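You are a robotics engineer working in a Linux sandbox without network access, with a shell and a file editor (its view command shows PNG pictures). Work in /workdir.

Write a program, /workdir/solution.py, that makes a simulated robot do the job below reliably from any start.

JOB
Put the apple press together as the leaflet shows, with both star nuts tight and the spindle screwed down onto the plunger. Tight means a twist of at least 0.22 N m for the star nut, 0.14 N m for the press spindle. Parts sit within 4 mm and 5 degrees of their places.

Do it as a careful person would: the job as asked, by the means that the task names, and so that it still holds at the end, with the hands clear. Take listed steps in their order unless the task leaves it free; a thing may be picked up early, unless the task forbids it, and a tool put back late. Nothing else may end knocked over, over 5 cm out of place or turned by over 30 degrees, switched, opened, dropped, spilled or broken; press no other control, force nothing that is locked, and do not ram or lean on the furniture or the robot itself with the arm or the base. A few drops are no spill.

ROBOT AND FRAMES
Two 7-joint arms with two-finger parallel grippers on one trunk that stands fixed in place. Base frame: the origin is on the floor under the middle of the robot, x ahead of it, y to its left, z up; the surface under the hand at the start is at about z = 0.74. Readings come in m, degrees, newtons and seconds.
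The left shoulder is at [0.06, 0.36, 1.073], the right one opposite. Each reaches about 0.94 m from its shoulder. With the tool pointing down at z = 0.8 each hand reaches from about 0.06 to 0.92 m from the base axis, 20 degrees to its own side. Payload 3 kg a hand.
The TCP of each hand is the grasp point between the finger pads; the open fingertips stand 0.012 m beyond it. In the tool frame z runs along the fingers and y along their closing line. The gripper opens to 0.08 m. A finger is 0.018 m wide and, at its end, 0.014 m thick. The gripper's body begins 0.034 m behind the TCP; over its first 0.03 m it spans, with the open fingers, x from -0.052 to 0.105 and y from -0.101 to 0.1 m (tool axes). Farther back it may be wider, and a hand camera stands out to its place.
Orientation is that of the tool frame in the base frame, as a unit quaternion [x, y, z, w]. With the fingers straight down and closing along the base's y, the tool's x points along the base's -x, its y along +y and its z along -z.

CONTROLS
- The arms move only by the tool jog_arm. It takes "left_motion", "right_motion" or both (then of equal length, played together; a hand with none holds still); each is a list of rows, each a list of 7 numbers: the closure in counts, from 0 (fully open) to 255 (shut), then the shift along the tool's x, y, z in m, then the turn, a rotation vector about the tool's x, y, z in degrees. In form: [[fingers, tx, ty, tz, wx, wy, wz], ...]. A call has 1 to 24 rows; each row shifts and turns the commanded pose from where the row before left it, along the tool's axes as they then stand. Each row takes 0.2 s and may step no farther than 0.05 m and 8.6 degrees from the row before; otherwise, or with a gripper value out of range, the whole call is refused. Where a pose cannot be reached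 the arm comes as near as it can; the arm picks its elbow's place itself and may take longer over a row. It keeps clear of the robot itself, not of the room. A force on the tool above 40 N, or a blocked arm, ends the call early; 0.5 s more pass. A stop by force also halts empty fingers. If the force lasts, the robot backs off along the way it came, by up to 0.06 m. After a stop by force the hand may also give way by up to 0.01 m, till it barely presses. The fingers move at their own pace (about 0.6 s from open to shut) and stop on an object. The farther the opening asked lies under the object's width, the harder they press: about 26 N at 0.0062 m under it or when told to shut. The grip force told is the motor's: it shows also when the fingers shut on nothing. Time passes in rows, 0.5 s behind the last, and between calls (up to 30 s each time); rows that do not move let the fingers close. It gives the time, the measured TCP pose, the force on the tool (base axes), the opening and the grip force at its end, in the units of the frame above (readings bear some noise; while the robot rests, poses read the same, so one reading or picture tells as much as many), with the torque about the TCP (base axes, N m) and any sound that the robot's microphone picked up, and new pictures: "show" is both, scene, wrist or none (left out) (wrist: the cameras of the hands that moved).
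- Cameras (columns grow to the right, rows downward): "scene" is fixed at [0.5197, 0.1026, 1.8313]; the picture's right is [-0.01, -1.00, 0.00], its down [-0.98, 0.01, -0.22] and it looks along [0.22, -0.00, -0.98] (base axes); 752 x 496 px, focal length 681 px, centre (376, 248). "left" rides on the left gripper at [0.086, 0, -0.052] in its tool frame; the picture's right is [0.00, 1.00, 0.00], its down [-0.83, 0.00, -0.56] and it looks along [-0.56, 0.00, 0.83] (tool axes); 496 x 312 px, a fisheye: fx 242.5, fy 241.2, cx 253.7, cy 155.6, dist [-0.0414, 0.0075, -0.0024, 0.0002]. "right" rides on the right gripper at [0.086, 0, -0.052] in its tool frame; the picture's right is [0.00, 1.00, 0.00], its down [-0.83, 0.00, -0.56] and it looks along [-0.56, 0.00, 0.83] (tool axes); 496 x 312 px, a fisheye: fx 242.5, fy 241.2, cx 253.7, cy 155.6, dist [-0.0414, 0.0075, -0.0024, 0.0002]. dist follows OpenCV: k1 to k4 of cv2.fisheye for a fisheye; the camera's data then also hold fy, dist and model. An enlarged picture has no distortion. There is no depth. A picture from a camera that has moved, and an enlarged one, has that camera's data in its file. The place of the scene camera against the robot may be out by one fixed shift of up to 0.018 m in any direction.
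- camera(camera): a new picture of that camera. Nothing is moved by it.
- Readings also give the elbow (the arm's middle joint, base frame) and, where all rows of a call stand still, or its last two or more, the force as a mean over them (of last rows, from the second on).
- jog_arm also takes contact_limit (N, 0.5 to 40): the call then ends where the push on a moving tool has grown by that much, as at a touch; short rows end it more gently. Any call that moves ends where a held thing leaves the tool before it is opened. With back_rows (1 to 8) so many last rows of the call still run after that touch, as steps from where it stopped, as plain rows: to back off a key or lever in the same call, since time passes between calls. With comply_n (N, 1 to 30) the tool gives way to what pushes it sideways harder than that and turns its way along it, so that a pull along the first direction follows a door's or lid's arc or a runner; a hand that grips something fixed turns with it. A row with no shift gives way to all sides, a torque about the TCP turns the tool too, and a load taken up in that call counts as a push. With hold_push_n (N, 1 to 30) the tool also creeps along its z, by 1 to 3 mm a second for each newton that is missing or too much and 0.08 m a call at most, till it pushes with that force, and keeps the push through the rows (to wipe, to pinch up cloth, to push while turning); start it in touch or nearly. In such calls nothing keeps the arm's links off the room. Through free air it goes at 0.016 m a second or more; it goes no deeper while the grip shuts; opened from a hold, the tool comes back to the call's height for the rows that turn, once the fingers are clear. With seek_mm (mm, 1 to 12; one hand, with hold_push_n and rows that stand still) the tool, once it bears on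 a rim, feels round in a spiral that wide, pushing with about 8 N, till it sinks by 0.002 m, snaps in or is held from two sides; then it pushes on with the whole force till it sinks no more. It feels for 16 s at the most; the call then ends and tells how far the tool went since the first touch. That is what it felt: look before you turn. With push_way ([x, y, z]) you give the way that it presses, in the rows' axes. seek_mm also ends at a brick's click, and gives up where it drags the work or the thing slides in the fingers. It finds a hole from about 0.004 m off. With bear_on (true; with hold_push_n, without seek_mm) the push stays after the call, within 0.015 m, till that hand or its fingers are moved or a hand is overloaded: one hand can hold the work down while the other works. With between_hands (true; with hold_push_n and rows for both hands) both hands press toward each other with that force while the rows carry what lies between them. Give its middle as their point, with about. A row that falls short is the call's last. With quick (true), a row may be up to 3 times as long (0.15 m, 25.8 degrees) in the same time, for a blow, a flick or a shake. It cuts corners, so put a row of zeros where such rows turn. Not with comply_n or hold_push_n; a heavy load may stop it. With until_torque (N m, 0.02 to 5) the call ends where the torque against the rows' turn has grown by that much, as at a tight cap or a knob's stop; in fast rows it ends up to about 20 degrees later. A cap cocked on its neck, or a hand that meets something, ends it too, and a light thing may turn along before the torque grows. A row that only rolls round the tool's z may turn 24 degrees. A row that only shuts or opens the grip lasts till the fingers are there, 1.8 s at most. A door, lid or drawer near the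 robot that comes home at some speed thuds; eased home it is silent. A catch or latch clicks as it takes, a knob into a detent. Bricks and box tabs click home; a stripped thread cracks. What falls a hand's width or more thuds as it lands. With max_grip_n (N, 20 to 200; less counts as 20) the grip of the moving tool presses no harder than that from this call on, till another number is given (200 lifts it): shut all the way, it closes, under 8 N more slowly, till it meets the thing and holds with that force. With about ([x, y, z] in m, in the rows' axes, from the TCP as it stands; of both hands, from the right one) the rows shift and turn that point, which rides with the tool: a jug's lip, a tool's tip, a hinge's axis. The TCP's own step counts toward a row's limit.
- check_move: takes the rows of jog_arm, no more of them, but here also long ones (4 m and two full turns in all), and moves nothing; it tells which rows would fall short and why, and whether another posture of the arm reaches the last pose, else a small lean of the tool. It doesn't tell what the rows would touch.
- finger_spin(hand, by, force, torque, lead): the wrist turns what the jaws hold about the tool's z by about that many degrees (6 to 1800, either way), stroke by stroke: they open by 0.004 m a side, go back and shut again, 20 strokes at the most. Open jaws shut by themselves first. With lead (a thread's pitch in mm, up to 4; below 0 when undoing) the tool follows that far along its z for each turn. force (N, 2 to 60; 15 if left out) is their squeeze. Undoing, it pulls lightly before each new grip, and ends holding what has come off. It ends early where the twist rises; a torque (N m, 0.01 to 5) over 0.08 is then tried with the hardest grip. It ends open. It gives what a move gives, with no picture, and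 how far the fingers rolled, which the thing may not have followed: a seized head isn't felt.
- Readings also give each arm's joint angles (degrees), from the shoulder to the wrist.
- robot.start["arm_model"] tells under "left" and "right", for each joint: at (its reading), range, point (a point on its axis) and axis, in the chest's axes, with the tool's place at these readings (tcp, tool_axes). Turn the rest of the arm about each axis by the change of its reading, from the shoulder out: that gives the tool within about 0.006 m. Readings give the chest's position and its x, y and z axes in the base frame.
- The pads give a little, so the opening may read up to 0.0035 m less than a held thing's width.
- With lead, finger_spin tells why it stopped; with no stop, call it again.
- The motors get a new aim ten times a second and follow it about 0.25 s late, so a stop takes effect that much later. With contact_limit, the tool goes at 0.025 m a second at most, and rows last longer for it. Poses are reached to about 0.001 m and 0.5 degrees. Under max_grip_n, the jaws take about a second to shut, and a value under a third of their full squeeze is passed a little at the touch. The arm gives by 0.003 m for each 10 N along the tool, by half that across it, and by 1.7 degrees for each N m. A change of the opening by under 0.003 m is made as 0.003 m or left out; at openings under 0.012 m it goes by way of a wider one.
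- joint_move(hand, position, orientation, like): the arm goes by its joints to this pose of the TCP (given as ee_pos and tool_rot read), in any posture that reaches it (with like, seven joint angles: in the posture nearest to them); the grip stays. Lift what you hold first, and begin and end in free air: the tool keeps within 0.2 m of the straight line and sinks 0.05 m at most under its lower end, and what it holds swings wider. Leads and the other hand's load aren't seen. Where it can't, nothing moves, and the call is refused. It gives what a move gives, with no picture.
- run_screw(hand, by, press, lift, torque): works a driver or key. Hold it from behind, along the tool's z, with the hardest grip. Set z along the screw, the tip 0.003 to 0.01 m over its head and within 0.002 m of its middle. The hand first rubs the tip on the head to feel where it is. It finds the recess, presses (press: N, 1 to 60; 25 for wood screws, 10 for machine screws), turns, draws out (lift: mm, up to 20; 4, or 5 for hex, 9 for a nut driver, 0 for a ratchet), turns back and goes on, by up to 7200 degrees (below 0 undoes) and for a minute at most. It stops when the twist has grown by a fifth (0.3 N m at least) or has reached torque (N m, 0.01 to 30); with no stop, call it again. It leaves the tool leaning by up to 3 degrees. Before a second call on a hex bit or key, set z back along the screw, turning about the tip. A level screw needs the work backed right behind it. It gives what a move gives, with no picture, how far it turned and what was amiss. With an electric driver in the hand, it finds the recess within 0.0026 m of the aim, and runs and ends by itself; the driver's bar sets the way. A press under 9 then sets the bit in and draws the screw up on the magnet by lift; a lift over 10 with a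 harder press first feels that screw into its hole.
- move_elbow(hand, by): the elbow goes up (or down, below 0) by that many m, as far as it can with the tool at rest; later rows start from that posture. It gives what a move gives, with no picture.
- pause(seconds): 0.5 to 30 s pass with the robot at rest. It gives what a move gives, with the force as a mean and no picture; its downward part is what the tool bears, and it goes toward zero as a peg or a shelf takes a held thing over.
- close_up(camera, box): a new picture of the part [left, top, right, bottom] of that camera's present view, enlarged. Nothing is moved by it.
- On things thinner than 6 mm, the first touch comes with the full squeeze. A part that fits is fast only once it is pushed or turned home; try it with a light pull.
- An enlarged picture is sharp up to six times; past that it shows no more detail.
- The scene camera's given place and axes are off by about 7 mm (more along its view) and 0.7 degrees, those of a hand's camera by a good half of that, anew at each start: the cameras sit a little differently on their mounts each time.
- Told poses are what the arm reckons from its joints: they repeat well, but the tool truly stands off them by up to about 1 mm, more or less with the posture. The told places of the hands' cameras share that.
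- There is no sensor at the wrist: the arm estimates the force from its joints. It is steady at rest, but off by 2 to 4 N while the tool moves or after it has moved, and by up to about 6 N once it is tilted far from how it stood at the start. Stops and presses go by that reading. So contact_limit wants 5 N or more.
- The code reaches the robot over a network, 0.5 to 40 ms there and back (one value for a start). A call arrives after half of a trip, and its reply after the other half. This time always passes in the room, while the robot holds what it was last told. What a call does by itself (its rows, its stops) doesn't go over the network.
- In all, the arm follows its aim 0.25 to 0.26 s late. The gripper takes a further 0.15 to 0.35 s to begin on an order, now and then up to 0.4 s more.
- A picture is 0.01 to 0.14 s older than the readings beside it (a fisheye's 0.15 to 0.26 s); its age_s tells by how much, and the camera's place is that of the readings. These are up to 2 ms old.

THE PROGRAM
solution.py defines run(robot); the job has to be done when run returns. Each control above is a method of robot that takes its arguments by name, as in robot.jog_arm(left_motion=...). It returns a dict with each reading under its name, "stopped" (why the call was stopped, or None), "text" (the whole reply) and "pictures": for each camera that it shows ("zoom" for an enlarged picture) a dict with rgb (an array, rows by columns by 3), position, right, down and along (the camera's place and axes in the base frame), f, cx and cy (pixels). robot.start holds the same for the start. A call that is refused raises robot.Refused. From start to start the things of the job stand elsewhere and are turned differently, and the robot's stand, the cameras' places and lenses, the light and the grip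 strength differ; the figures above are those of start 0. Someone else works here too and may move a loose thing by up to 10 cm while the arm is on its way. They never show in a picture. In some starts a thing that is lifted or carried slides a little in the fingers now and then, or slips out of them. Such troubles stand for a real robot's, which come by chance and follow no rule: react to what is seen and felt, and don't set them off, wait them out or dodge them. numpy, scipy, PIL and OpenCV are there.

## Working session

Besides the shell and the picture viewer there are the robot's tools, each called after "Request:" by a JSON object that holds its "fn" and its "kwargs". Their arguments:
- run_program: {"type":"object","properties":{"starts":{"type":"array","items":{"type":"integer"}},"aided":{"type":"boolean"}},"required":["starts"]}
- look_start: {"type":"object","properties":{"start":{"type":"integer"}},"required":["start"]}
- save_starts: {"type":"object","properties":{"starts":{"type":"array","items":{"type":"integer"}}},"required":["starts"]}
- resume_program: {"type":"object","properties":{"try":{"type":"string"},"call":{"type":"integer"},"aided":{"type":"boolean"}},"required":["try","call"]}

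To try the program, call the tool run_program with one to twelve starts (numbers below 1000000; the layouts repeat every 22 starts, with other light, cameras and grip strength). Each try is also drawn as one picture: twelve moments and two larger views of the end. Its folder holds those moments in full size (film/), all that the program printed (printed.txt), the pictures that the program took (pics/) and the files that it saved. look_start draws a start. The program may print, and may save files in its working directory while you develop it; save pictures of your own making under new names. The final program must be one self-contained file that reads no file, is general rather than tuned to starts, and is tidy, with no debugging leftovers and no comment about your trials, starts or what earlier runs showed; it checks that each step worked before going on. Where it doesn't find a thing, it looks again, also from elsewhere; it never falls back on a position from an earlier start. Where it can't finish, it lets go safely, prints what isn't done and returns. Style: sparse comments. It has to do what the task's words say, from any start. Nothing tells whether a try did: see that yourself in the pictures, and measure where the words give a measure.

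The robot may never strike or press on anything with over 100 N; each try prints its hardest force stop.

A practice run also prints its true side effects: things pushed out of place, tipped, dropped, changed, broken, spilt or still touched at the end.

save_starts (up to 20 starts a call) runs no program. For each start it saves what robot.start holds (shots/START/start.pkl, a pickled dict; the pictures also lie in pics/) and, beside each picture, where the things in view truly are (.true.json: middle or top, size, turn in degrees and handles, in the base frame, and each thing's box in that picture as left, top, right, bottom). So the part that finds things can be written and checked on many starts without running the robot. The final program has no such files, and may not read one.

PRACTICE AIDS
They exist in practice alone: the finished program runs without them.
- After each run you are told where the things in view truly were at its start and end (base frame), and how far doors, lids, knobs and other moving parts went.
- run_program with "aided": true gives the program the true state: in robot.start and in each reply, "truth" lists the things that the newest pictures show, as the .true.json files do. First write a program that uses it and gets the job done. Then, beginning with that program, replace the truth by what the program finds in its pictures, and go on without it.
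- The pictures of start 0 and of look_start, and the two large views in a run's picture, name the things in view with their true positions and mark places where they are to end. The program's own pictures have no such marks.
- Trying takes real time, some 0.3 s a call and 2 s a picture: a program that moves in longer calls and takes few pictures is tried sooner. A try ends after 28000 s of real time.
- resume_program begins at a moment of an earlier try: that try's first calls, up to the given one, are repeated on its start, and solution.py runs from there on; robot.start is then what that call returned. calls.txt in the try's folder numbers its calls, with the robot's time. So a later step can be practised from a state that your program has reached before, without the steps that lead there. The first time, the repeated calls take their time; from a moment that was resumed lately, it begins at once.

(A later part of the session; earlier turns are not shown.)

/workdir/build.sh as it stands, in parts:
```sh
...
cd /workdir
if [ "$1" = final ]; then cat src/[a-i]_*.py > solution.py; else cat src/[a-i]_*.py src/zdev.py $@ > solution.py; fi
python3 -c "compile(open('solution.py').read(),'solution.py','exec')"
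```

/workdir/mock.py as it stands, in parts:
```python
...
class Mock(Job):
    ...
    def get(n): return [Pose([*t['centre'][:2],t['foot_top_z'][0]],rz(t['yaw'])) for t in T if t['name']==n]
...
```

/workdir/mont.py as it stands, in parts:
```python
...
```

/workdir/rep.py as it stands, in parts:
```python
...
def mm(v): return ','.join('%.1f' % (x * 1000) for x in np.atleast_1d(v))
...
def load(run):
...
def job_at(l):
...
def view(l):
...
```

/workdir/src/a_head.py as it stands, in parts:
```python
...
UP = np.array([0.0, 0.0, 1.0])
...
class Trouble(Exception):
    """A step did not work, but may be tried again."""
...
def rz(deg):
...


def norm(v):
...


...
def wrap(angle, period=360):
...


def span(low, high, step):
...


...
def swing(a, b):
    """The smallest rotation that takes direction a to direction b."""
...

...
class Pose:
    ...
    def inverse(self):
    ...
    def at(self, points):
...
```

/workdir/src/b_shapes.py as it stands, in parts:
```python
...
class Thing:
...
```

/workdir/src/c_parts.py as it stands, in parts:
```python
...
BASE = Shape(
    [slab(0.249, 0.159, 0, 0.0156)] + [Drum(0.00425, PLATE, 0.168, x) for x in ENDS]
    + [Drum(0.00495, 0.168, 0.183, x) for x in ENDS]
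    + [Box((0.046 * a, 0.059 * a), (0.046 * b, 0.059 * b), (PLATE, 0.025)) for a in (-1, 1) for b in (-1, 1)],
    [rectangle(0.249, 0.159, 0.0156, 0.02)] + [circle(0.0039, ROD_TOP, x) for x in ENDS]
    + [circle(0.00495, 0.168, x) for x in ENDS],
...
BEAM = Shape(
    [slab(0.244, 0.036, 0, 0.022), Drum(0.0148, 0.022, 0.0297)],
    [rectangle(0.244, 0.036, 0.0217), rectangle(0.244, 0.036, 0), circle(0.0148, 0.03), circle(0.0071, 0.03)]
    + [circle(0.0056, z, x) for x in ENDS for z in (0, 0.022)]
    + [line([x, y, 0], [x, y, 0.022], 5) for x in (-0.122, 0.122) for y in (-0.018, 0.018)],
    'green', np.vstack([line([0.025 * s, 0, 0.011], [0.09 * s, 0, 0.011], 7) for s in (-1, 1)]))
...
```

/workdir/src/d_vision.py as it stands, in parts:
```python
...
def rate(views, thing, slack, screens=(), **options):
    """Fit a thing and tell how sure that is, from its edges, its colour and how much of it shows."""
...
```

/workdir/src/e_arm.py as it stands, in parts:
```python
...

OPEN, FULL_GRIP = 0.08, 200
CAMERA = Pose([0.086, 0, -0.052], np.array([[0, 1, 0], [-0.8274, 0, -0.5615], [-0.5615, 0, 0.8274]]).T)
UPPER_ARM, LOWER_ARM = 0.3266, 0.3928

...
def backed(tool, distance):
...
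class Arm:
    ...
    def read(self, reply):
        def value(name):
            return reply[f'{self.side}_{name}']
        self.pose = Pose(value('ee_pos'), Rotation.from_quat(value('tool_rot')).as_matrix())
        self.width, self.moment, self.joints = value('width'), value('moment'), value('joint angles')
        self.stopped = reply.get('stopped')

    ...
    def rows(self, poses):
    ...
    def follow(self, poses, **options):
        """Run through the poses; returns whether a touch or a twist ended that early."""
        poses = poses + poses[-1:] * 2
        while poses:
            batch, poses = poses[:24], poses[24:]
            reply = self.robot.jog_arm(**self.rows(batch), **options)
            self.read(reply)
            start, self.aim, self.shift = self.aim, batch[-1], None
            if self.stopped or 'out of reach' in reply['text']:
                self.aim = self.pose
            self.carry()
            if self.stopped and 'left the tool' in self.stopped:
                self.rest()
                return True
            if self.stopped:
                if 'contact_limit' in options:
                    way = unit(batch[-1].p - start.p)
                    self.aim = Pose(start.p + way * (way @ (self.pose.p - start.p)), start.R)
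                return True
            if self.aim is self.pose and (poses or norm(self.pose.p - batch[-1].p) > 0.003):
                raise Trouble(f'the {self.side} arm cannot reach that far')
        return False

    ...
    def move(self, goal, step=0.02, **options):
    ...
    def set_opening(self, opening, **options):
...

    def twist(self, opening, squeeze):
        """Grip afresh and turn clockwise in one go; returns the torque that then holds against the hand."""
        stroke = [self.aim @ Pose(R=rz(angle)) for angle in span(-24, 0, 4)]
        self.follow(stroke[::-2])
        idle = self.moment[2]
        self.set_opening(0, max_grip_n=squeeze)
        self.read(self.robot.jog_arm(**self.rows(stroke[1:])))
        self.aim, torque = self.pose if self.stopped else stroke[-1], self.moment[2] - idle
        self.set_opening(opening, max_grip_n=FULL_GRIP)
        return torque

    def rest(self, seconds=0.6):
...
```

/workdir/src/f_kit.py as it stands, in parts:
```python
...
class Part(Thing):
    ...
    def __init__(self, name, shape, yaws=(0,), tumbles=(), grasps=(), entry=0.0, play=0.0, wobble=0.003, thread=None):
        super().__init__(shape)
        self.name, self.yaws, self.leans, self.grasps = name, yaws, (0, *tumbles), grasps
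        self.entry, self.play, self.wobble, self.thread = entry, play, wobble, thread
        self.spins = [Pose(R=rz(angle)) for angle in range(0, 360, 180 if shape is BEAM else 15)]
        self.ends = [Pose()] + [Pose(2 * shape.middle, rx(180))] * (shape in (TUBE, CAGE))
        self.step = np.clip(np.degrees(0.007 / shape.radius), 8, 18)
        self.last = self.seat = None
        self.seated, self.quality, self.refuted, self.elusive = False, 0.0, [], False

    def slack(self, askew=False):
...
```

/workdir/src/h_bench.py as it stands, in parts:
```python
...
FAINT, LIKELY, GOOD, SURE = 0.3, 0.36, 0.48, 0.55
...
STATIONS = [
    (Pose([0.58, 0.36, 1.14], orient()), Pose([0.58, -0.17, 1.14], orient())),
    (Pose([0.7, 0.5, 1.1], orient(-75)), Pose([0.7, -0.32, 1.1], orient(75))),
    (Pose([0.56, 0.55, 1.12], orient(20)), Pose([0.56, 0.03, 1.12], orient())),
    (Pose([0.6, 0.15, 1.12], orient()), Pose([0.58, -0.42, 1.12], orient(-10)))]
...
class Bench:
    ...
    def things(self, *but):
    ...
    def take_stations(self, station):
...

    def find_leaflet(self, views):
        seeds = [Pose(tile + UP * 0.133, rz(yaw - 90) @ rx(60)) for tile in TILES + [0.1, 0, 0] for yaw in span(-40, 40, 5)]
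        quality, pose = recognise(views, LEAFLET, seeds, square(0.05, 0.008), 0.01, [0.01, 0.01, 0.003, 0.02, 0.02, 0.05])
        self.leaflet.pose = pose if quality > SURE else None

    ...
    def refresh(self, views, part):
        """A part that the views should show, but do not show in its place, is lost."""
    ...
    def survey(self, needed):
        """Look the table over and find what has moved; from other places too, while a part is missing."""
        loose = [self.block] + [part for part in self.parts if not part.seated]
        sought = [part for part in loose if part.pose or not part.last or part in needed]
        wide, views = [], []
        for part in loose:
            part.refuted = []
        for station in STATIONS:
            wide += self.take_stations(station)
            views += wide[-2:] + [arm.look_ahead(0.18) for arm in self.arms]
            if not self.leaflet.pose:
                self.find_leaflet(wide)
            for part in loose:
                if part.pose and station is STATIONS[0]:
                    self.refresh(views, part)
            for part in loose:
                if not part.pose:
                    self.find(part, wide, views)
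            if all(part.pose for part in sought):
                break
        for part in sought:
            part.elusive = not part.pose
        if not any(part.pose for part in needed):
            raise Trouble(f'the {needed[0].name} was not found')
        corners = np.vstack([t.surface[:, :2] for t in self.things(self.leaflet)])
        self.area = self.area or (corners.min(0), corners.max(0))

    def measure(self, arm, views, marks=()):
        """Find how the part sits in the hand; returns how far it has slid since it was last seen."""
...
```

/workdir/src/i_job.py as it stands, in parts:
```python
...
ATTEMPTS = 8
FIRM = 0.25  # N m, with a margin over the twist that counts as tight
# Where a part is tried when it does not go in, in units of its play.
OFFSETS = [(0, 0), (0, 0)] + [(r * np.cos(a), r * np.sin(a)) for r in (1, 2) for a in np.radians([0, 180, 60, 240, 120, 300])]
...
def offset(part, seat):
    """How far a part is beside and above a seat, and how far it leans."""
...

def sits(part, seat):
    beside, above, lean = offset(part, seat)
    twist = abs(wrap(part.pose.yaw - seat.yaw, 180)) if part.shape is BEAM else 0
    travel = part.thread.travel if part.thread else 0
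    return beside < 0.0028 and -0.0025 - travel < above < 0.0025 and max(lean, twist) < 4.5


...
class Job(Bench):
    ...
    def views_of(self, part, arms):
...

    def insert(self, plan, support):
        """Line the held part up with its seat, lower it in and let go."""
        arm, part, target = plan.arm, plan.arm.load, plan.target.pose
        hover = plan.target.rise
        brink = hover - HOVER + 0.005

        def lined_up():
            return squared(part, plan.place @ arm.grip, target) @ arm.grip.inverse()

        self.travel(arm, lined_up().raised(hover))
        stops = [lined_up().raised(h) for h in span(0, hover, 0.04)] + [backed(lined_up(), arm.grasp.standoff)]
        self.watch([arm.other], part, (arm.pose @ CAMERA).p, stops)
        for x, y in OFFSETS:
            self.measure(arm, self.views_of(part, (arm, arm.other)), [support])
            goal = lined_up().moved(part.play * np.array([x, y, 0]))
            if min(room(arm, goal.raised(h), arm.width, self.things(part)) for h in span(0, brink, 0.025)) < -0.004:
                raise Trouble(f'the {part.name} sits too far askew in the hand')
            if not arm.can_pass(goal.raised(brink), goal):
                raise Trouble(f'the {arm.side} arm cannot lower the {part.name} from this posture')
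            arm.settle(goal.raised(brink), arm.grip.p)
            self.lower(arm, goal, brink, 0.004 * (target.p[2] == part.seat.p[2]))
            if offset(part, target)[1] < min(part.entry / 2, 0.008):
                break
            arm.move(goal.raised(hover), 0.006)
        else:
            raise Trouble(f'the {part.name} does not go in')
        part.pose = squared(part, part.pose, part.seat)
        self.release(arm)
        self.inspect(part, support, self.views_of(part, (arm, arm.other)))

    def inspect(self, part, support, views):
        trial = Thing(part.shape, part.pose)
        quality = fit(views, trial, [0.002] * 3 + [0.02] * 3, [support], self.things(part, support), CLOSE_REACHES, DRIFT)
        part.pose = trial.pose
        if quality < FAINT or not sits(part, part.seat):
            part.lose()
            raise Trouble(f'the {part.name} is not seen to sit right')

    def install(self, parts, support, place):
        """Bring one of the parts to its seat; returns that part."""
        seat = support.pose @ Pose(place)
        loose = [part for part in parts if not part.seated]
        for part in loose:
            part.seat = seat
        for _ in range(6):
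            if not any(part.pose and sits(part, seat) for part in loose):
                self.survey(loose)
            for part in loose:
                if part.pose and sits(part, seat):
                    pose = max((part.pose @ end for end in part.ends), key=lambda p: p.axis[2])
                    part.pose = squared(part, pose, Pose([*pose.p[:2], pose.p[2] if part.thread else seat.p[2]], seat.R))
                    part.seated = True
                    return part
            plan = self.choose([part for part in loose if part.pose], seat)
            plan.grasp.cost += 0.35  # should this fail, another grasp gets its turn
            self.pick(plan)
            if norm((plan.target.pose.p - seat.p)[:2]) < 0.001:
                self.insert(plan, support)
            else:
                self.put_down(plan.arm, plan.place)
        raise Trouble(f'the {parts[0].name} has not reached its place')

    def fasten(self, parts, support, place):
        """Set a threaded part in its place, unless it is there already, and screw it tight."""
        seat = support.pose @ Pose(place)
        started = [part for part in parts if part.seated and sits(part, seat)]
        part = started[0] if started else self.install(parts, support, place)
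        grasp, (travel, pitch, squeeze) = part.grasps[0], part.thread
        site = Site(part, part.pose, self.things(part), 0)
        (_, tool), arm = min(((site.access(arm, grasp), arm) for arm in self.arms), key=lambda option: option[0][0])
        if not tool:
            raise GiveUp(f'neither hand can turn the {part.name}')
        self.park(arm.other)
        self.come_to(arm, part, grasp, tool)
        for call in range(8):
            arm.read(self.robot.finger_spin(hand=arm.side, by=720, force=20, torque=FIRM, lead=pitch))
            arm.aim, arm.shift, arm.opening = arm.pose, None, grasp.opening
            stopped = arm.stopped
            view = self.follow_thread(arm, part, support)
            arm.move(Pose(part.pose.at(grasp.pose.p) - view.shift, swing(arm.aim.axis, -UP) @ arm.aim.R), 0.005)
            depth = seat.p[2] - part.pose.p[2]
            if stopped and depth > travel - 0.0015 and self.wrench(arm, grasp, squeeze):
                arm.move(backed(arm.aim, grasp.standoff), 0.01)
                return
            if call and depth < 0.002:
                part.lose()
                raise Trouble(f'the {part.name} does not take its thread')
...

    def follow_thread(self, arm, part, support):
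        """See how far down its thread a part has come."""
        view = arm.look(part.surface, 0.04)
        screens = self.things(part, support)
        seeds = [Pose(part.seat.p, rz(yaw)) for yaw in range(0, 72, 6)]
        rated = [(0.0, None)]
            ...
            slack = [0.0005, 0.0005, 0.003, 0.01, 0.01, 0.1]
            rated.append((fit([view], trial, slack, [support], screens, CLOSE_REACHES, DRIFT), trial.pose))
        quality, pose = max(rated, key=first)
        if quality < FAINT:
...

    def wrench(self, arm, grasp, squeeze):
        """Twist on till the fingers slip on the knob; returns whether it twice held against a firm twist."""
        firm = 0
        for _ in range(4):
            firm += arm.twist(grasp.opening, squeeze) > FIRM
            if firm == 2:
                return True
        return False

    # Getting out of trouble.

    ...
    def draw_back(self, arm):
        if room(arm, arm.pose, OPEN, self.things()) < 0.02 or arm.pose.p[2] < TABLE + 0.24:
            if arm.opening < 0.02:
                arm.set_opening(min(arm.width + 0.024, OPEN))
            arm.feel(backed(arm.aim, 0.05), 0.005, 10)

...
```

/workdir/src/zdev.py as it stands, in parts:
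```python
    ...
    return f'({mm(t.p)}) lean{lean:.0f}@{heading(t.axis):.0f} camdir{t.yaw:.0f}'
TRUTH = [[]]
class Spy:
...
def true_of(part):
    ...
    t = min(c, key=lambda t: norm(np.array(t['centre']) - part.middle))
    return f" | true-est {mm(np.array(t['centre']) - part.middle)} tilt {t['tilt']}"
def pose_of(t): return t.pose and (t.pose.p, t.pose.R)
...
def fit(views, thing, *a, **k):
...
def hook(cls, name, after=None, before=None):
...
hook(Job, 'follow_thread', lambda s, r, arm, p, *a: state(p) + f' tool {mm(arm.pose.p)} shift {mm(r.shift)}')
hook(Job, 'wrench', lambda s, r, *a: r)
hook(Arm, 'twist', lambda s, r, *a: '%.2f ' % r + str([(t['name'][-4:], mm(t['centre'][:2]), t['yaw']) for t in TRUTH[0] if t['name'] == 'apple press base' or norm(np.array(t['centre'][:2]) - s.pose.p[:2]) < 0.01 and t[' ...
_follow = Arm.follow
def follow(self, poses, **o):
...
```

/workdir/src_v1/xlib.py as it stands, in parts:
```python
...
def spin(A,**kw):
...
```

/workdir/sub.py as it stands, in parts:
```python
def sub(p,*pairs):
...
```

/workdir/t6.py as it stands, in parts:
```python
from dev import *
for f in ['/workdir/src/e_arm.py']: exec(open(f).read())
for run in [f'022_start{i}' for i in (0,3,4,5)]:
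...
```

```bash
cd /workdir && grep -v -E "off aim|^ *[0-9]+ (watch|best_fit|find)" runs/040_start45*/dev.txt | grep -n -B12 -A14 "shut on nothing" | sed -E 's/true-est/t-e/; s/lean/l/g; s/camdir/c/g' | cut -c1-220; sed -n 470,495p runs/040_start45*/calls.txt; cat runs/040_start45*/printed.txt | head -20
```

```text
64- 353 measure star nut (711.7,-128.7,768.8) l0.4 | t-e 0.3,-0.3,1.4 tilt 0 slid 1.4 shifts 0.0,0.0,0.0 q0.55,0.49,0.38,0.20,0.26,0.10,0.16 [0s c442 v96]
65- 353 pick w 34.6 J [30.0, 66.0, 11.0, 62.0, -20.0, 39.0, 23.0]  [6s c442 v96]
66- 363 measure star nut (768.0,214.2,952.8) l0.2 | t-e 1.0,-0.2,1.4 tilt 0 slid 0.7 shifts -0.4,0.1,0.2 -0.7,0.2,-1.1 q0.60 [0s c452 v98]
67- 370 lower at -0.2,0.0,-0.4 stopped False F [-0.3, 1.0, 6.4] J [0, 33, 12, 98, -10, 36, 3] b35  [4s c462 v98]
68- 372 inspect star nut (768.9,213.2,920.8) l0.2 | t-e 1.1,-0.1,0.4 tilt 0 off -0.4,-0.1,-0.0 q0.67 [0s c467 v100]
69- 372 install star nut  [34s c467 v100]
70- 375 spot_check star nut (768.3,214.3,920.6) l0.0 | t-e 1.7,-1.3,0.6 tilt 0 off 1.3 q0.54 [1s c473 v101]
71- 377 spot_check star nut (768.2,214.2,920.1) l0.0 | t-e 1.8,-1.2,1.1 tilt 0 off 0.5 q0.56 [1s c477 v102]
72- 408    call 479 finger_spin ['fingers rolled: 720.0']
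73- 409 follow_thread star nut (769.3,213.3,916.8) l0.0 | t-e 0.7,-0.3,1.4 tilt 0 tool 769.1,213.1,930.9 shift 0.6,-0.3,0.0 q0.54,0.54,0.54 [1s c481 v103]
74- 437    call 483 finger_spin ['fingers rolled: 720.0']
75- 439 follow_thread star nut (769.3,213.3,913.8) l0.0 | t-e 0.7,-0.3,1.4 tilt 0 tool 769.1,212.9,927.6 shift 0.8,-0.2,0.0 q0.55,0.55,0.55 [1s c485 v104]
76: 479    call 487 finger_spin ['fingers rolled: 680.0', 'stopped: the grip shut on nothing']
77- 481 follow_thread star nut (769.3,213.3,911.0) l0.0 | t-e 0.7,-0.3,1.2 tilt 0 tool 746.4,237.7,918.0 shift -0.3,-0.1,0.2 q0.55,0.53,0.55 [2s c489 v105]
78- 487 twist 0.25 [(' nut', '773.0,214.0', -107.0), ('base', '772.0,111.0', -91.0)]  [4s c494 v105]
79- 491 twist 0.08 [(' nut', '773.0,214.0', -114.0), ('base', '772.0,111.0', -91.0)]  [4s c498 v105]
80- 494 twist 0.08 [(' nut', '773.0,214.0', -118.0), ('base', '772.0,111.0', -91.0)]  [3s c502 v105]
81- 498 twist 0.47 [(' nut', '773.0,214.0', -120.0), ('base', '772.0,111.0', -91.0)]  [4s c506 v105]
82- 498 wrench False  [15s c506 v105]
83- 504    call 507 finger_spin ['fingers rolled: 1.0', 'stopped: the twist at the wrist rose to the torque asked for']
84- 505 !! follow_thread: the star nut is not seen on its thread q [0.25, 0.26, 0.28] call 509 view 106
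85- 527 examine star nut None  [9s c530 v112]
86- 541 examine star nut (772.6,214.5,912.0) l0.2 | t-e 0.4,-0.4,0.2 tilt 0  [9s c540 v114]
87- 544 choose star nut left grasp0 cost 0.21 pick(772.6,214.4,926.5) l0@89 c88 place(769.3,213.3,935.3) l0@13 c105  [3s c543 v114]
88- 546 spot_check star nut (772.0,215.8,911.9) l0.2 | t-e 1.0,-1.8,0.3 tilt 0 off 1.5 q0.54 [1s c547 v115]
89- 548 spot_check star nut (772.0,216.2,911.4) l0.2 | t-e 1.0,-2.1,0.8 tilt 0 off 0.6 q0.54 [1s c551 v116]
90- 550    call 554 jog_arm ['stops so far: 1, the hardest at 40 N', 'stopped in row 6 (left hand): the force on the tool passed its limit at 40 N (the readings are from after the stop); the commanded pose is now the mea
470 615.2 s check_move
471 618.1 s jog_arm
472 619.2 s pause
473 619.3 s close_up
474 620.4 s jog_arm
475 622.7 s jog_arm
476 623.9 s pause
477 623.9 s close_up
478 625.1 s jog_arm
479 678.3 s finger_spin
480 679.4 s pause
481 679.4 s close_up
482 680.9 s jog_arm
483 733.5 s finger_spin
484 734.6 s pause
485 734.6 s close_up
486 736.1 s jog_arm
487 801.4 s finger_spin
488 802.5 s pause
489 802.5 s close_up
490 805.9 s jog_arm
491 807.6 s jog_arm
492 809.3 s jog_arm
493 811.1 s jog_arm
494 813.1 s jog_arm
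495 814.8 s jog_arm
trouble: the star nut is not seen on its thread
trouble: the star nut does not come free
trouble: the star nut slipped out of the left hand
trouble: the star nut slipped out of the left hand
trouble: the star nut slipped out of the left hand
trouble: the star nut does not come free
trouble: the star nut does not go in
trouble: the star nut does not go in
stopped, as too many attempts failed; not done: star nut tight, star nut tight, spindle screwed down
```

```bash
cd /workdir && cat > src/x5.py <<'EOF'
import numpy as np
def show(tag, r):
    print(tag, round(r['time'],1), np.round(np.array(r['left_ee_pos'])*1000,1), r['left_joint angles'], 'w', r['left_width'], 'F', r['left_ft_force'], 'M', r['left_moment'], r.get('stopped'),
      [l for l in r['text'].split('\n') if l.startswith(('fingers r','heard'))], [(t['name'][-4:], t['centre'], t['yaw']) for t in r.get('truth') or [] if t['name']=='apple press base' or t['name']=='star nut' and t['centre'][2]>0.9])
def run(robot):
    show('start', robot.pause(seconds=0.5))
    r = robot.finger_spin(hand='left', by=720, force=20, torque=0.25, lead=1.5)
    show('spin', r)
    print(r['text'][:900])
EOF
cp src/x5.py solution.py
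```

```text
(no output)
```

Request:
{"fn": "resume_program", "kwargs": {"try": "040_start45", "call": 486, "aided": true}}

```text
start 45: the program ran to its end; ended at 791 s after 2 calls; force stops 0; side effects: none; picture: runs/041_start45/film.png
truly, at the start (base frame, m): juice dish middle [0.618, 0.375, 0.755], turned -88.0 degrees; slatted cage middle [0.732, 0.541, 0.782], turned -98.0 degrees; press plunger middle [0.806, 0.402, 0.798], turned -84.0 degrees; spacer tube middle [0.881, -0.116, 0.851], turned -104.0 degrees; spacer tube middle [0.865, -0.179, 0.851], turned -104.0 degrees; cross beam middle [0.609, -0.123, 0.755], turned -113.0 degrees; star nut middle [0.712, -0.129, 0.751], turned -100.0 degrees; star nut middle [0.745, -0.236, 0.751], turned -57.0 degrees; press spindle middle [0.844, -0.262, 0.792], turned -104.0 degrees; peg block middle [0.862, -0.189, 0.78], turned -104.0 degrees
truly, at the end (base frame, m): juice dish middle [0.771, 0.11, 0.772], turned -146.0 degrees; slatted cage middle [0.771, 0.11, 0.803], turned -122.0 degrees; press plunger middle [0.769, 0.11, 0.824], turned -69.0 degrees; spacer tube middle [0.77, 0.008, 0.823], turned -90.0 degrees; spacer tube middle [0.77, 0.213, 0.823], turned -105.0 degrees; cross beam middle [0.77, 0.109, 0.905], turned -90.0 degrees; star nut middle [0.77, 0.213, 0.923], turned -90.0 degrees; star nut middle [0.745, -0.236, 0.751], turned -57.0 degrees; press spindle middle [0.844, -0.262, 0.792], turned -104.0 degrees; apple press base middle [0.77, 0.11, 0.832], turned -90.0 degrees; leaflet middle [1.027, 0.505, 0.873], turned -82.0 degrees; peg block middle [0.862, -0.189, 0.78], turned -104.0 degrees
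start 737.1 [768.7 213.  928.3] [1.9, 40.2, 12.8, 81.8, -9.4, 59.0, -58.2] w 0.0566 F [0.2, -0.4, 2.2] M [-0.04, -0.39, 0.0] None [] [(' nut', [0.77, 0.213, 0.926], -90.0), ('base', [0.77, 0.11, 0.832], -90.0)]
spin 790.9 [769.1 213.2 925. ] [1.8, 40.7, 12.8, 81.4, -8.7, 59.2, -59.3] w 0.0536 F [0.5, 1.0, 0.5] M [-0.2, -0.09, -0.05] None ['fingers rolled: 720.0'] [(' nut', [0.77, 0.213, 0.923], -90.0), ('base', [0.77, 0.11, 0.832], -90.0)]
time: 790.9
left_ee_pos: [0.7691, 0.2132, 0.925]
left_tool_rot: [0.611, 0.792, -0.008, 0.001]
left_ft_force: [0.5, 1.0, 0.5]
left_mean force: [0.47, 0.89, 0.38]
left_moment: [-0.2, -0.09, -0.05]
left_width: 0.0536
left_finger_force: 0.1
left_joint angles: [1.8, 40.7, 12.8, 81.4, -8.7, 59.2, -59.3]
left_elbow: [0.3261, 0.3331, 1.2598]
right_ee_pos: [0.4991, -0.4597, 1.0995]
right_tool_rot: [0.0, 1.0, 0.001, 0.0]
right_ft_force: [0.5, 0.6, 0.1]
right_mean force: [0.54, 0.56, 0.1]
right_moment: [-0.07, -0.07, 0.09]
right_width: 0.0802
right_finger_force: 0.1
right_joint angles: [-3.1, -18.3, -9.0, 133.8, -3.1, 64.3, -10.3]
right_elbow: [0.0379, -0.372, 1.3987]
chest position: [0.0, -0.0001, 1.0729]
chest axes: [[1.0, 0.0, 0.0], [0.0, 1.0, 0.0], [0.0, 0.0, 1.0]]
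fingers rolled: 720.0
strokes: 6
```

```bash
cd /workdir && cat > src/x5.py <<'EOF'
import numpy as np
def show(tag, r):
    print(tag, round(r['time'],1), np.round(np.array(r['left_ee_pos'])*1000,1), r['left_joint angles'][-1], 'w', r['left_width'], 'M', r['left_moment'][2], r.get('stopped'),
      [l for l in r['text'].split('\n') if l.startswith(('fingers r','heard','strokes'))], [(t['name'][-4:], t['centre'], t['yaw']) for t in r.get('truth') or [] if t['name']=='apple press base' or t['name']=='star nut' and t['centre'][2]>0.9])
def run(robot):
    for k in range(4):
        r = robot.finger_spin(hand='left', by=720, force=20, lead=1.5)
        show('spin', r)
    for k in range(3):
        r = robot.finger_spin(hand='left', by=720, force=20, torque=0.25, lead=1.5)
        show('spinT', r)
EOF
cp src/x5.py solution.py
```

```text
(no output)
```

Request:
{"fn": "resume_program", "kwargs": {"try": "040_start45", "call": 486, "aided": true}}

```text
start 45: the program ran to its end; ended at 888 s after 7 calls; force stops 0; side effects: none; picture: runs/042_start45/film.png
truly, at the start (base frame, m): juice dish middle [0.618, 0.375, 0.755], turned -88.0 degrees; slatted cage middle [0.732, 0.541, 0.782], turned -98.0 degrees; press plunger middle [0.806, 0.402, 0.798], turned -84.0 degrees; spacer tube middle [0.881, -0.116, 0.851], turned -104.0 degrees; spacer tube middle [0.865, -0.179, 0.851], turned -104.0 degrees; cross beam middle [0.609, -0.123, 0.755], turned -113.0 degrees; star nut middle [0.712, -0.129, 0.751], turned -100.0 degrees; star nut middle [0.745, -0.236, 0.751], turned -57.0 degrees; press spindle middle [0.844, -0.262, 0.792], turned -104.0 degrees; peg block middle [0.862, -0.189, 0.78], turned -104.0 degrees
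truly, at the end (base frame, m): juice dish middle [0.77, 0.11, 0.772], turned -146.0 degrees; slatted cage middle [0.771, 0.11, 0.803], turned -122.0 degrees; press plunger middle [0.769, 0.11, 0.824], turned -69.0 degrees; spacer tube middle [0.77, 0.008, 0.823], turned -89.0 degrees; spacer tube middle [0.77, 0.214, 0.823], turned -105.0 degrees; cross beam middle [0.77, 0.11, 0.905], turned -90.0 degrees; star nut middle [0.769, 0.213, 0.923], turned -122.0 degrees; star nut middle [0.745, -0.236, 0.751], turned -57.0 degrees; press spindle middle [0.844, -0.262, 0.792], turned -104.0 degrees; apple press base middle [0.77, 0.11, 0.832], turned -90.0 degrees; leaflet middle [1.027, 0.505, 0.873], turned -82.0 degrees; peg block middle [0.862, -0.189, 0.78], turned -104.0 degrees
spin 789.8 [769.1 213.1 924.2] -59.2 w 0.0536 M 0.0 None ['fingers rolled: 720.0', 'strokes: 6'] [(' nut', [0.77, 0.213, 0.923], -90.0), ('base', [0.77, 0.11, 0.832], -90.0)]
spin 810.6 [768.9 212.9 924.1] -80.8 w 0.0536 M 0.06 it turns too hard, or the strokes slip, at about 0.66 N m ['fingers rolled: 25.0', 'strokes: 3'] [(' nut', [0.77, 0.213, 0.923], -115.0), ('base', [0.77, 0.11, 0.832], -90.0)]
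spin 830.6 [768.7 212.7 924.2] -86.9 w 0.0536 M -0.13 it turns too hard, or the strokes slip, at about 0.81 N m ['fingers rolled: 8.0', 'strokes: 3'] [(' nut', [0.769, 0.213, 0.923], -121.0), ('base', [0.77, 0.11, 0.832], -90.0)]
spin 850.5 [768.8 213.1 924.2] -87.2 w 0.0536 M 0.04 it turns too hard, or the strokes slip, at about 0.85 N m ['fingers rolled: 2.0', 'strokes: 3'] [(' nut', [0.769, 0.213, 0.923], -122.0), ('base', [0.77, 0.11, 0.832], -90.0)]
spinT 863.0 [768.7 213.2 924.2] -87.7 w 0.0536 M -0.14 the twist at the wrist rose to the torque asked for ['fingers rolled: 0.0', 'strokes: 2'] [(' nut', [0.769, 0.213, 0.923], -122.0), ('base', [0.77, 0.11, 0.832], -90.0)]
spinT 875.5 [768.6 213.3 924.1] -87.8 w 0.0536 M -0.05 the twist at the wrist rose to the torque asked for ['fingers rolled: 0.0', 'strokes: 2'] [(' nut', [0.769, 0.213, 0.923], -122.0), ('base', [0.77, 0.11, 0.832], -90.0)]
spinT 888.1 [768.7 213.8 924.1] -88.2 w 0.0536 M -0.03 the twist at the wrist rose to the torque asked for ['fingers rolled: 0.0', 'strokes: 2'] [(' nut', [0.769, 0.213, 0.923], -122.0), ('base', [0.77, 0.11, 0.832], -90.0)]
```

```bash
cd /workdir && for r in 031 038 040; do for d in runs/${r}_*; do echo "$d: $(grep -h trouble $d/printed.txt | sed 's/trouble: the //' | tr '\n' ';' | cut -c1-260)"; done; done; grep -h -E "slid [1-9][0-9]*\.[0-9]" runs/0{31,38,40}*/dev.txt | awk '{for(i=1;i<=NF;i++) if($i=="slid" && $(i+1)>4) print $3,$4,$(i+1)}' | sort | uniq | head -40
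```

```text
runs/031_start11: cage is not where it was;
runs/031_start12: juice dish is not where it was;
runs/031_start13: 
runs/031_start6: juice dish slipped out of the left hand;
runs/038_start14: 
runs/038_start15: plunger is not where it was;
runs/038_start16: 
runs/038_start17: cage slipped out of the left hand;
runs/040_start40: plunger is not where it was;
runs/040_start41: 
runs/040_start42: 
runs/040_start43: 
runs/040_start44: 
runs/040_start45: star nut is not seen on its thread;star nut does not come free;star nut slipped out of the left hand;star nut slipped out of the left hand;star nut slipped out of the left hand;star nut does not come free;star nut does not go in;star nut does not go in;
runs/040_start46: 
runs/040_start47: 
juice dish 4.9
juice dish 5.5
juice dish 5.9
juice dish 6.4
plunger (837.0,384.4,742.6) 25.6
spacer tube 5.0
spacer tube 6.1
spindle (810.7,-270.0,834.0) 4.1
star nut 22.1
star nut 4.5
```

```bash
cd /workdir && cat > t30.py <<'EOF'
from rep import *
for run in sys.argv[1:]:
    L=load(run); out=[]
    i=10
    while i<len(L)-1:
        l=L[i]
        if l['tag'] in('survey',) and abs(l['p'][1]-0.36)<0.01 and l['pic']['f']<420 and L[i+1]['hand']=='right' and l['things'][0][1]:
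            j=job_at(l); vs=[view(l),view(L[i+1])]
            t=Thing(BASE,j.base.pose); t0=time.time()
            q=rate(vs,t,[0.005,0.005,0.0003,0.001,0.001,0.03],j.things(j.base),reaches=(10,6,3,2))
            tr=[x for x in l['truth'] if x['name']=='apple press base'][0]
            out.append('%d q%.2f d(%s) y%.1f m%.1f T(%s)'%(i,q,mm((t.pose.p-j.base.pose.p)[:2]),t.pose.yaw-j.base.pose.yaw,1000*norm(t.surface-j.base.surface).max(),mm(np.array(tr['centre'][:2])-j.base.pose.p[:2])))
            i+=3
        i+=1
    print(run); print('\n'.join(out[:2]+out[-5:]))
EOF
python3 - <<'EOF'
import pickle,glob
L=pickle.load(open(glob.glob('/workdir/runs/040_start45/log.pkl')[0],'rb'))
for i in range(10,20): print(i,L[i]['tag'],L[i]['hand'],L[i]['p'].round(2),round(L[i]['pic']['f']))
EOF
OMP_NUM_THREADS=1 python3 t30.py 040_start45 040_start40 040_start41
```

```text
10 calibrate right [0.63 0.15 1.  ] 340
11 calibrate right [ 0.6  -0.03  0.99] 340
12 survey left [0.58 0.36 1.14] 257
13 survey right [ 0.58 -0.17  1.14] 257
14 survey left [0.58 0.36 1.14] 462
15 survey right [ 0.58 -0.17  1.14] 462
16 examine right [ 0.73 -0.28  0.86] 819
17 examine left [ 0.73 -0.16  0.84] 824
18 examine left [ 0.67 -0.1   0.86] 816
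19 examine right [ 0.69 -0.26  0.87] 1103Traceback (most recent call last):
  File "/workdir/t30.py", line 11, in <module>
    tr=[x for x in l['truth'] if x['name']=='apple press base'][0]
       ~~~~~~~~~~~~~~~~~~~~~~~~~~~~~~~~~~~~~~~~~~~~~~~~~~~~~~~~^^^
IndexError: list index out of range
```

```bash
cd /workdir && sed -i "s/tr=\[x for x in l\['truth'\] if x\['name'\]=='apple press base'\]\[0\]/tr=([x for k in (0,1) for x in L[i+k]['truth'] if x['name']=='apple press base']+[{'centre':[0,0]}])[0]/" t30.py && OMP_NUM_THREADS=1 python3 t30.py 040_start45 040_start40 040_start41 040_start42
```

```text
040_start45
12 q0.60 d(0.4,-0.2) y0.2 m0.9 T(-769.6,-110.8)
27 q0.56 d(0.5,0.3) y0.1 m0.9 T(-769.6,-110.8)
127 q0.50 d(-0.6,4.8) y0.3 m5.3 T(-769.6,-110.8)
137 q0.44 d(-1.6,6.6) y0.8 m8.4 T(-769.6,-110.8)
148 q0.41 d(-3.0,8.8) y1.7 m12.9 T(-769.6,-110.8)
156 q0.40 d(-4.4,10.4) y2.3 m16.5 T(-769.6,-110.8)
208 q0.40 d(-4.8,10.0) y2.5 m16.9 T(-769.6,-110.8)
040_start40
12 q0.64 d(0.1,0.7) y0.1 m1.0 T(-769.9,-110.2)
27 q0.65 d(0.3,0.5) y0.1 m0.8 T(-769.9,-110.2)
69 q0.62 d(0.4,0.4) y0.1 m0.9 T(-769.9,-110.2)
82 q0.63 d(0.4,0.3) y-0.0 m0.6 T(-769.9,-110.2)
97 q0.67 d(0.4,0.3) y-0.0 m0.7 T(-769.9,-110.2)
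116 q0.65 d(-0.1,0.2) y0.1 m0.5 T(-769.9,-110.2)
134 q0.58 d(-1.3,-0.6) y-0.5 m2.8 T(-769.9,-110.2)
040_start41
12 q0.61 d(0.4,-0.0) y0.2 m0.9 T(-770.3,-110.1)
27 q0.63 d(0.9,-0.1) y0.2 m1.3 T(-770.3,-110.1)
62 q0.61 d(0.4,-0.1) y0.3 m1.1 T(-770.3,-110.1)
75 q0.61 d(0.2,-0.0) y0.1 m0.4 T(-770.3,-110.1)
90 q0.62 d(-0.1,-0.1) y0.0 m0.3 T(-770.3,-110.1)
109 q0.61 d(0.1,-0.4) y0.1 m0.7 T(-770.3,-110.1)
126 q0.58 d(-0.3,-0.1) y-0.1 m0.6 T(-770.3,-110.1)
040_start42
12 q0.60 d(0.1,0.1) y0.1 m0.5 T(-770.0,-110.3)
27 q0.60 d(0.6,-0.1) y0.0 m0.8 T(-770.0,-110.3)
62 q0.58 d(0.5,-0.5) y0.0 m0.8 T(-770.0,-110.3)
75 q0.62 d(0.4,-0.4) y-0.1 m0.8 T(-770.0,-110.3)
90 q0.62 d(0.3,-0.2) y0.0 m0.4 T(-770.0,-110.3)
107 q0.64 d(0.2,-0.1) y0.2 m0.6 T(-770.0,-110.3)
124 q0.59 d(-0.4,-0.3) y-0.1 m0.8 T(-770.0,-110.3)
```

```bash
cd /workdir && cat > p1.py <<'EOF'
from sub import sub
sub('src/e_arm.py',
("""        self.width, self.moment, self.joints = value('width'), value('moment'), value('joint angles')
        self.stopped = reply.get('stopped')""",
"""        self.width, self.joints = value('width'), value('joint angles')
        self.stopped = reply.get('stopped') or ''"""),
("""            if self.stopped and 'left the tool' in self.stopped:""", """            if 'left the tool' in self.stopped:"""),
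('''    def twist(self, opening, squeeze):
        """Grip afresh and turn clockwise in one go; returns the torque that then holds against the hand."""
        stroke = [self.aim @ Pose(R=rz(angle)) for angle in span(-24, 0, 4)]
        self.follow(stroke[::-2])
        idle = self.moment[2]
        self.set_opening(0, max_grip_n=squeeze)
        self.read(self.robot.jog_arm(**self.rows(stroke[1:])))
        self.aim, torque = self.pose if self.stopped else stroke[-1], self.moment[2] - idle
        self.set_opening(opening, max_grip_n=FULL_GRIP)
        return torque
''','''    def spin(self, pitch):
        """Screw a knob two turns on; returns whether it held against a firm twist."""
        self.read(self.robot.finger_spin(hand=self.side, by=720, force=20, torque=FIRM, lead=pitch))
        self.aim, self.shift, self.opening = self.pose, None, self.width
        return 'torque' in self.stopped or 'too hard' in self.stopped

    def wrench(self, opening, squeeze):
        """Grip a knob afresh and turn it clockwise in one go, as far as the fingers hold."""
        stroke = [self.aim @ Pose(R=rz(angle)) for angle in span(-24, 0, 4)]
        self.follow(stroke[::-2])
        self.set_opening(0, max_grip_n=squeeze)
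        self.follow(stroke[1:])
        self.set_opening(opening, max_grip_n=FULL_GRIP)
'''),
("OPEN, FULL_GRIP = 0.08, 200\n", "OPEN, FULL_GRIP = 0.08, 200\nFIRM = 0.25  # N m, with a margin over the twist that counts as tight\n"))
sub('src/f_kit.py',
("""        self.last = self.seat = None
        self.seated, self.quality, self.refuted, self.elusive = False, 0.0, [], False
""","""        self.last = self.support = self.place = None
        self.seated, self.quality, self.refuted, self.elusive = False, 0.0, [], False

    @property
    def seat(self):
        return self.support and self.support.pose @ Pose(self.place)
"""))
sub('src/h_bench.py',
('''    def find_leaflet(self, views):''','''    def follow_base(self, views):
        """The base stands loose; where it has been pushed, all that sits on it has gone along."""
        trial = Thing(BASE, self.base.pose)
        quality = rate(views, trial, [0.005, 0.005, 0.0003, 0.001, 0.001, 0.03], self.things(self.base), reaches=(10, 6, 3, 2))
        if quality > LIKELY and norm(trial.surface - self.base.surface).max() > 0.002:
            change = trial.pose @ self.base.pose.inverse()
            for part in [self.base] + [part for part in self.parts if part.seated]:
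                part.pose = change @ part.pose

    def find_leaflet(self, views):'''),
('''            for part in loose:
                if part.pose and station is STATIONS[0]:
                    self.refresh(views, part)
''','''            if station is STATIONS[0]:
                self.follow_base(wide)
                for part in filter(lambda part: part.pose, loose):
                    self.refresh(views, part)
'''))
sub('src/i_job.py',
("FIRM = 0.25  # N m, with a margin over the twist that counts as tight\n",""),
('''def sits(part, seat):
    beside, above, lean = offset(part, seat)
    twist = abs(wrap(part.pose.yaw - seat.yaw, 180)) if part.shape is BEAM else 0
    travel = part.thread.travel if part.thread else 0
    return beside < 0.0028 and -0.0025 - travel < above < 0.0025 and max(lean, twist) < 4.5
''','''def sits(part):
    beside, above, lean = offset(part, part.seat)
    if part.thread and -part.thread.travel - 0.0025 < above < -0.0025:
        return beside < 0.008 and lean < 10
    twist = abs(wrap(part.pose.yaw - part.seat.yaw, 180)) if part.shape is BEAM else 0
    return beside < 0.0028 and abs(above) < 0.0025 and max(lean, twist) < 4.5
'''),
("not sits(part, part.seat):","not sits(part):"),
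('''        seat = support.pose @ Pose(place)
        loose = [part for part in parts if not part.seated]
        for part in loose:
            part.seat = seat
        for _ in range(6):
            if not any(part.pose and sits(part, seat) for part in loose):
                self.survey(loose)
            for part in loose:
                if part.pose and sits(part, seat):
''','''        loose = [part for part in parts if not part.seated]
        for part in loose:
            part.support, part.place = support, place
        for _ in range(6):
            if not any(part.pose and sits(part) for part in loose):
                self.survey(loose)
            seat = loose[0].seat
            for part in loose:
                if part.pose and sits(part):
'''),
("                self.insert(plan, support)\n","                self.insert(plan)\n"),
("    def insert(self, plan, support):","    def insert(self, plan):"),
("self.measure(arm, self.views_of(part, (arm, arm.other)), [support])","self.measure(arm, self.views_of(part, (arm, arm.other)), [part.support])"),
("self.inspect(part, support, self.views_of(part, (arm, arm.other)))","self.inspect(part, self.views_of(part, (arm, arm.other)))"),
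('''    def inspect(self, part, support, views):
        trial = Thing(part.shape, part.pose)
''','''    def inspect(self, part, views):
        trial, support = Thing(part.shape, part.pose), part.support
'''),
('''        seat = support.pose @ Pose(place)
        started = [part for part in parts if part.seated and sits(part, seat)]
        part = started[0] if started else self.install(parts, support, place)
''','''        started = [part for part in parts if part.seated and part.place == place]
        if started:
            self.follow_base(self.take_stations(STATIONS[0]))
        part = started[0] if started else self.install(parts, support, place)
'''),
('''        for call in range(8):
            arm.read(self.robot.finger_spin(hand=arm.side, by=720, force=20, torque=FIRM, lead=pitch))
            arm.aim, arm.shift, arm.opening = arm.pose, None, grasp.opening
            stopped = arm.stopped
            view = self.follow_thread(arm, part, support)
            arm.move(Pose(part.pose.at(grasp.pose.p) - view.shift, swing(arm.aim.axis, -UP) @ arm.aim.R), 0.005)
            depth = seat.p[2] - part.pose.p[2]
            if stopped and depth > travel - 0.0015 and self.wrench(arm, grasp, squeeze):
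                arm.move(backed(arm.aim, grasp.standoff), 0.01)
                return
            if call and depth < 0.002:
''','''        wrenched = False
        for spins in range(10):
            firm = arm.spin(pitch)
            if norm((arm.pose.p - part.pose.p)[:2]) > 0.008:
                raise Trouble(f'the fingers have come off the {part.name}')
            view = self.follow_thread(arm, part)
            arm.opening = grasp.opening
            arm.move(Pose(part.pose.at(grasp.pose.p) - view.shift, swing(arm.aim.axis, -UP) @ arm.aim.R), 0.005)
            depth = part.seat.p[2] - part.pose.p[2]
            if firm and depth > travel - 0.0015:
                if wrenched:
                    arm.move(backed(arm.aim, grasp.standoff), 0.01)
                    return
                for _ in range(3):
                    arm.wrench(grasp.opening, squeeze)
                wrenched = True
            if spins and depth < 0.002:
'''),
('''    def follow_thread(self, arm, part, support):''','''    def follow_thread(self, arm, part):'''),
("screens = self.things(part, support)\n        seeds","screens = self.things(part, part.support)\n        seeds"),
("fit([view], trial, slack, [support], screens","fit([view], trial, slack, [part.support], screens"),
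('''    def wrench(self, arm, grasp, squeeze):
        """Twist on till the fingers slip on the knob; returns whether it twice held against a firm twist."""
        firm = 0
        for _ in range(4):
            firm += arm.twist(grasp.opening, squeeze) > FIRM
            if firm == 2:
                return True
        return False

''',''),
("            if arm.opening < 0.02:\n","            if arm.opening < 0.0015 < arm.width:\n"))
sub('src/zdev.py',
("hook(Job, 'wrench', lambda s, r, *a: r)\n","hook(Bench, 'follow_base', lambda s, r, v: None if s.base.pose is OLD[0] else f'## base moved by {mm(s.base.pose.p - OLD[0].p)} yaw {s.base.pose.yaw - OLD[0].yaw:.1f}', lambda s, v: OLD.__setitem__(0, s.base.pose))\n"),
("TRUTH = [[]]","TRUTH = [[]]; OLD = [None]"),
("hook(Arm, 'twist', lambda s, r, *a: '%.2f ' % r + str(","hook(Arm, 'wrench', lambda s, r, *a: str("))
EOF
python3 p1.py && ./build.sh && grep -n "\.seat\b\|\.seat =" mock.py cover.py rep.py | head; grep -B8 -A8 -h "slipped" runs/031_start6/dev.txt runs/038_start17/dev.txt | grep -v -E "best_fit|watch" | cut -c1-200
```

```text
cover.py:8:        p=[p for p in parts if not p.seated][0]; p.seat=support.pose@Pose(place); p.pose=p.seat.raised(-p.thread.travel if p.thread else 0); p.seated=True
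 103 examine star nut (718.7,-125.5,740.0) lean0.0 | true-est 0.3,-0.5,0.2 tilt 0  [7s c119 v29]
 103 find star nut (718.7,-125.5,740.0) lean0.0 | true-est 0.3,-0.5,0.2 tilt 0  [8s c119 v29]
 106 choose juice dish left grasp0 cost 0.32 pick(620.6,283.3,763.0) lean20@60 camdir150 place(693.2,110.4,779.6) lean20@-0 camdir90  [3s c124 v29]
 108 spot_check juice dish (659.3,349.7,739.2) lean0.1 | true-est 0.7,0.3,0.8 tilt 0 off 0.9 q0.75 [1s c128 v30]
 110 spot_check juice dish (660.2,350.2,738.6) lean0.1 | true-est -0.2,-0.3,1.4 tilt 0 off 1.2 q0.75 [1s c132 v31]
 111    call 136 jog_arm ['stopped in row 6 (left hand): the held thing left the tool; the commanded pose is now the measured one']
 111 !! pick: the juice dish slipped out of the left hand q [0.75, 0.75] call 136 view 31
 124 examine juice dish (657.9,353.9,740.2) lean0.2 | true-est 0.1,0.0,-0.2 tilt 0  [5s c161 v37]
 124 find juice dish (657.9,353.9,740.2) lean0.2 | true-est 0.1,0.0,-0.2 tilt 0  [6s c161 v37]
 126 choose juice dish left grasp0 cost 0.67 pick(619.6,287.7,763.5) lean20@60 camdir150 place(693.2,110.4,779.6) lean20@-0 camdir90  [2s c164 v37]
 127 spot_check juice dish (657.3,353.7,739.4) lean0.2 | true-est 0.7,0.2,0.6 tilt 0 off 1.1 q0.76 [1s c168 v38]
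--
 113    wound right [18.0, -20.0, -28.0, 133.0, -11.0, 66.0, -4.0]
 114 unwind right [1.0, -18.0, -13.0, 134.0, -4.0, 65.0, -9.0] off 0.1,0.1,-0.4  [0s c142 v30]
 114 choose cage left grasp0 cost 0.00 pick(777.6,478.4,802.2) lean0@-146 camdir139 place(726.3,85.1,823.1) lean0@160 camdir120  [2s c143 v30]
 117 spot_check cage (811.3,517.3,739.6) lean0.1 | true-est -1.4,-0.4,0.4 tilt 0 off 1.2 q0.72 [1s c149 v31]
 119 spot_check cage (811.5,517.3,739.8) lean0.1 | true-est -1.5,-0.3,0.2 tilt 0 off 0.3 q0.68 [1s c153 v32]
 122 measure cage (810.3,517.2,769.3) lean0.4 | true-est -1.4,0.5,0.7 tilt 0 slid 1.8 shifts 0.0,0.0,0.0 q0.70 [0s c158 v33]
 122 pick w 9.1 J [-15.0, 49.0, 7.0, 81.0, -7.0, 50.0, -46.0]  [8s c158 v33]
 124    call 160 jog_arm ['heard: thud', 'stopped in row 7 (left hand): the held thing left the tool; the commanded pose is now the measured one']
 124 !! travel: the cage slipped out of the left hand q [] call 160 view 33
 139 examine cage (759.5,542.8,794.5) lean90.0 | true-est -1.1,-0.8,1.5 tilt 90  [8s c183 v39]
 139 find cage (759.5,542.8,794.5) lean90.0 | true-est -1.1,-0.8,1.5 tilt 90  [9s c183 v39]
```

```bash
cd /workdir && cat cover.py | head -40; cat mock.py | head -50
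```

```text
import sys
from mock import *
import random
ORDER=['dish','cage','plunger','tube','tube2','beam','nut','nut2','spindle']
def stage(j,k):
    used=[]
    for name,act,parts,support,place in j.undone[:k]:
        p=[p for p in parts if not p.seated][0]; p.seat=support.pose@Pose(place); p.pose=p.seat.raised(-p.thread.travel if p.thread else 0); p.seated=True
    del j.undone[:k]
def trial(name,lean,seed,verbose=False):
    rng=random.Random(seed); j=setup(seed%22); k=ORDER.index(name); stage(j,k); j.verbose=verbose
    _,act,parts,support,place=j.undone[0]
    p=[p for p in parts if not p.seated][-1]
    for o in parts:
        if o is not p and not o.seated: o.seated=True
    side=1 if k<3 else -1
    while True:
        x,y,yaw=rng.uniform(0.56,0.93),0.11+side*rng.uniform(-0.15,0.45),rng.uniform(-180,180)
        R=rz(yaw)@(rx(lean) if name=='beam' else ry(lean))
        p.pose=resting(p.shape,R).moved([x,y,TABLE])
        if spare(p,j.things(p))>0.0 and p.surface[:,0].min()>0.52: break
    g=spare(p,j.things(p)); t=time.time()
    try: j.install([p],support,place); ok='ok  '
    except Trouble as e: ok='FAIL'; j.notes.append(str(e)[:28])
    print(ok,name,lean,seed,'(%.2f,%.2f) yaw %4.0f gap %s %.0fs'%(x,y,yaw,mm(g),time.time()-t),' | '.join(j.notes),flush=True)
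if __name__=='__main__':
    for s in range(int(sys.argv[3]),int(sys.argv[4])): trial(sys.argv[1],int(sys.argv[2]),s,int(sys.argv[4])-int(sys.argv[3])==1)
import glob,pickle,sys,time
for f in sorted(glob.glob('/workdir/src/[a-i]_*.py')): exec(compile(open(f).read(),f,'exec'))
from truth import truth
def mm(v): return ','.join('%.0f' % (x * 1000) for x in np.atleast_1d(v))
def desc(t,a=None): return f'b{a.bend(t):.0f} '*1 + desc0(t) if a else desc0(t)
def desc0(t): return f'lean{np.degrees(np.arccos(-t.axis[2])):.0f}@{heading(t.axis):.0f} cam{t.yaw:.0f}'
class Robot:
    class Refused(Exception): pass
    def __init__(s,i): s.start=pickle.load(open(f'/workdir/shots/{i}/start.pkl','rb'))
PATH=[]
def follow(self,poses,**o):
    for a,b in zip([self.aim]+poses,poses):
        s=a.inverse()@b; assert norm(s.p)<0.05 and np.degrees(norm(rotvec(s.R)))<8.6,(norm(s.p),np.degrees(norm(rotvec(s.R))))
    if poses: self.pose=self.aim=poses[-1]
    self.width=self.opening if self.opening else self.grasp.width if self.load else WANT[0]
    if self.load: self.carry(); PATH.append([height(Thing(self.load.shape,p@self.grip)) for p in poses])
    return False
Arm.follow=follow; Arm.can_follow=lambda s,*p: True; Arm.rest=lambda s,*a: None; Arm.look=lambda s,*a: None
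WANT=[0]
class Mock(Job):
    verbose=False
    def calibrate(s): pass
    def survey(s,needed):
        s.take_stations(STATIONS[0])
        for p in needed:
            if not p.pose:
                lean=min(p.leans,key=lambda l:abs(l-p.last.lean)); m=p.last.at(p.shape.middle)
                p.pose=resting(p.shape,rz(heading(p.last.axis))@ry(lean)).moved([*m[:2],TABLE])
    def spot_check(s,*a): return 0
    def measure(s,*a): return 0
    def pick(s,plan): WANT[0]=plan.grasp.width; super().pick(plan)
    def lower(s,arm,goal,*a): arm.move(goal)
    def inspect(s,*a): pass
    def choose(s,parts,seat):
        t=time.time(); p=super().choose(parts,seat); part=p.source.part; g=p.target.pose
        s.notes.append(f'{part.name[-5:]}:{p.arm.side[0]}{part.grasps.index(p.grasp)} {p.cost:.1f} b{p.arm.bend(p.pick):.0f}/{p.arm.bend(p.place):.0f}'+(('+'+mm(g.p[2]-seat.p[2]))*bool(g.p[2]>seat.p[2]) if norm((g.p-seat.p)[:2])<1e-3 else ' RELAY'+mm(g.p[:2])+' lean%.0f'%g.lean))
        if s.verbose: print(s.notes[-1],'pick',desc(p.pick,p.arm),'place',desc(p.place,p.arm),'%.1fs'%(time.time()-t))
        return p
    def watch(s,*a,**k):
        t=time.time(); arm=super().watch(*a,**k)
        if s.verbose: print('    watch',arm.side,mm(arm.pose.p),desc(arm.pose),'%.1fs'%(time.time()-t))
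    def travel(s,arm,goal,*a,**k):
        t=time.time(); super().travel(arm,goal,*a,**k)
        if s.verbose and (arm.load or time.time()-t>1): print('    travel',arm.side,'%.1fs'%(time.time()-t),arm.load and mm(PATH[-1][::3]))
    def fasten(s,parts,support,place):
        part=s.install(parts,support,place); g=part.grasps[0]; site=Site(part,part.pose,s.things(part),0)
        (c,tool),arm=min(((site.access(arm,g),arm) for arm in s.arms),key=lambda i:i[0][0]); assert tool
        s.park(arm.other); s.come_to(arm,part,g,tool); arm.move(backed(tool,g.standoff)); part.pose=part.pose.raised(-part.thread.travel)
    def persist(s,action,*d): action(*d)
def setup(i):
```

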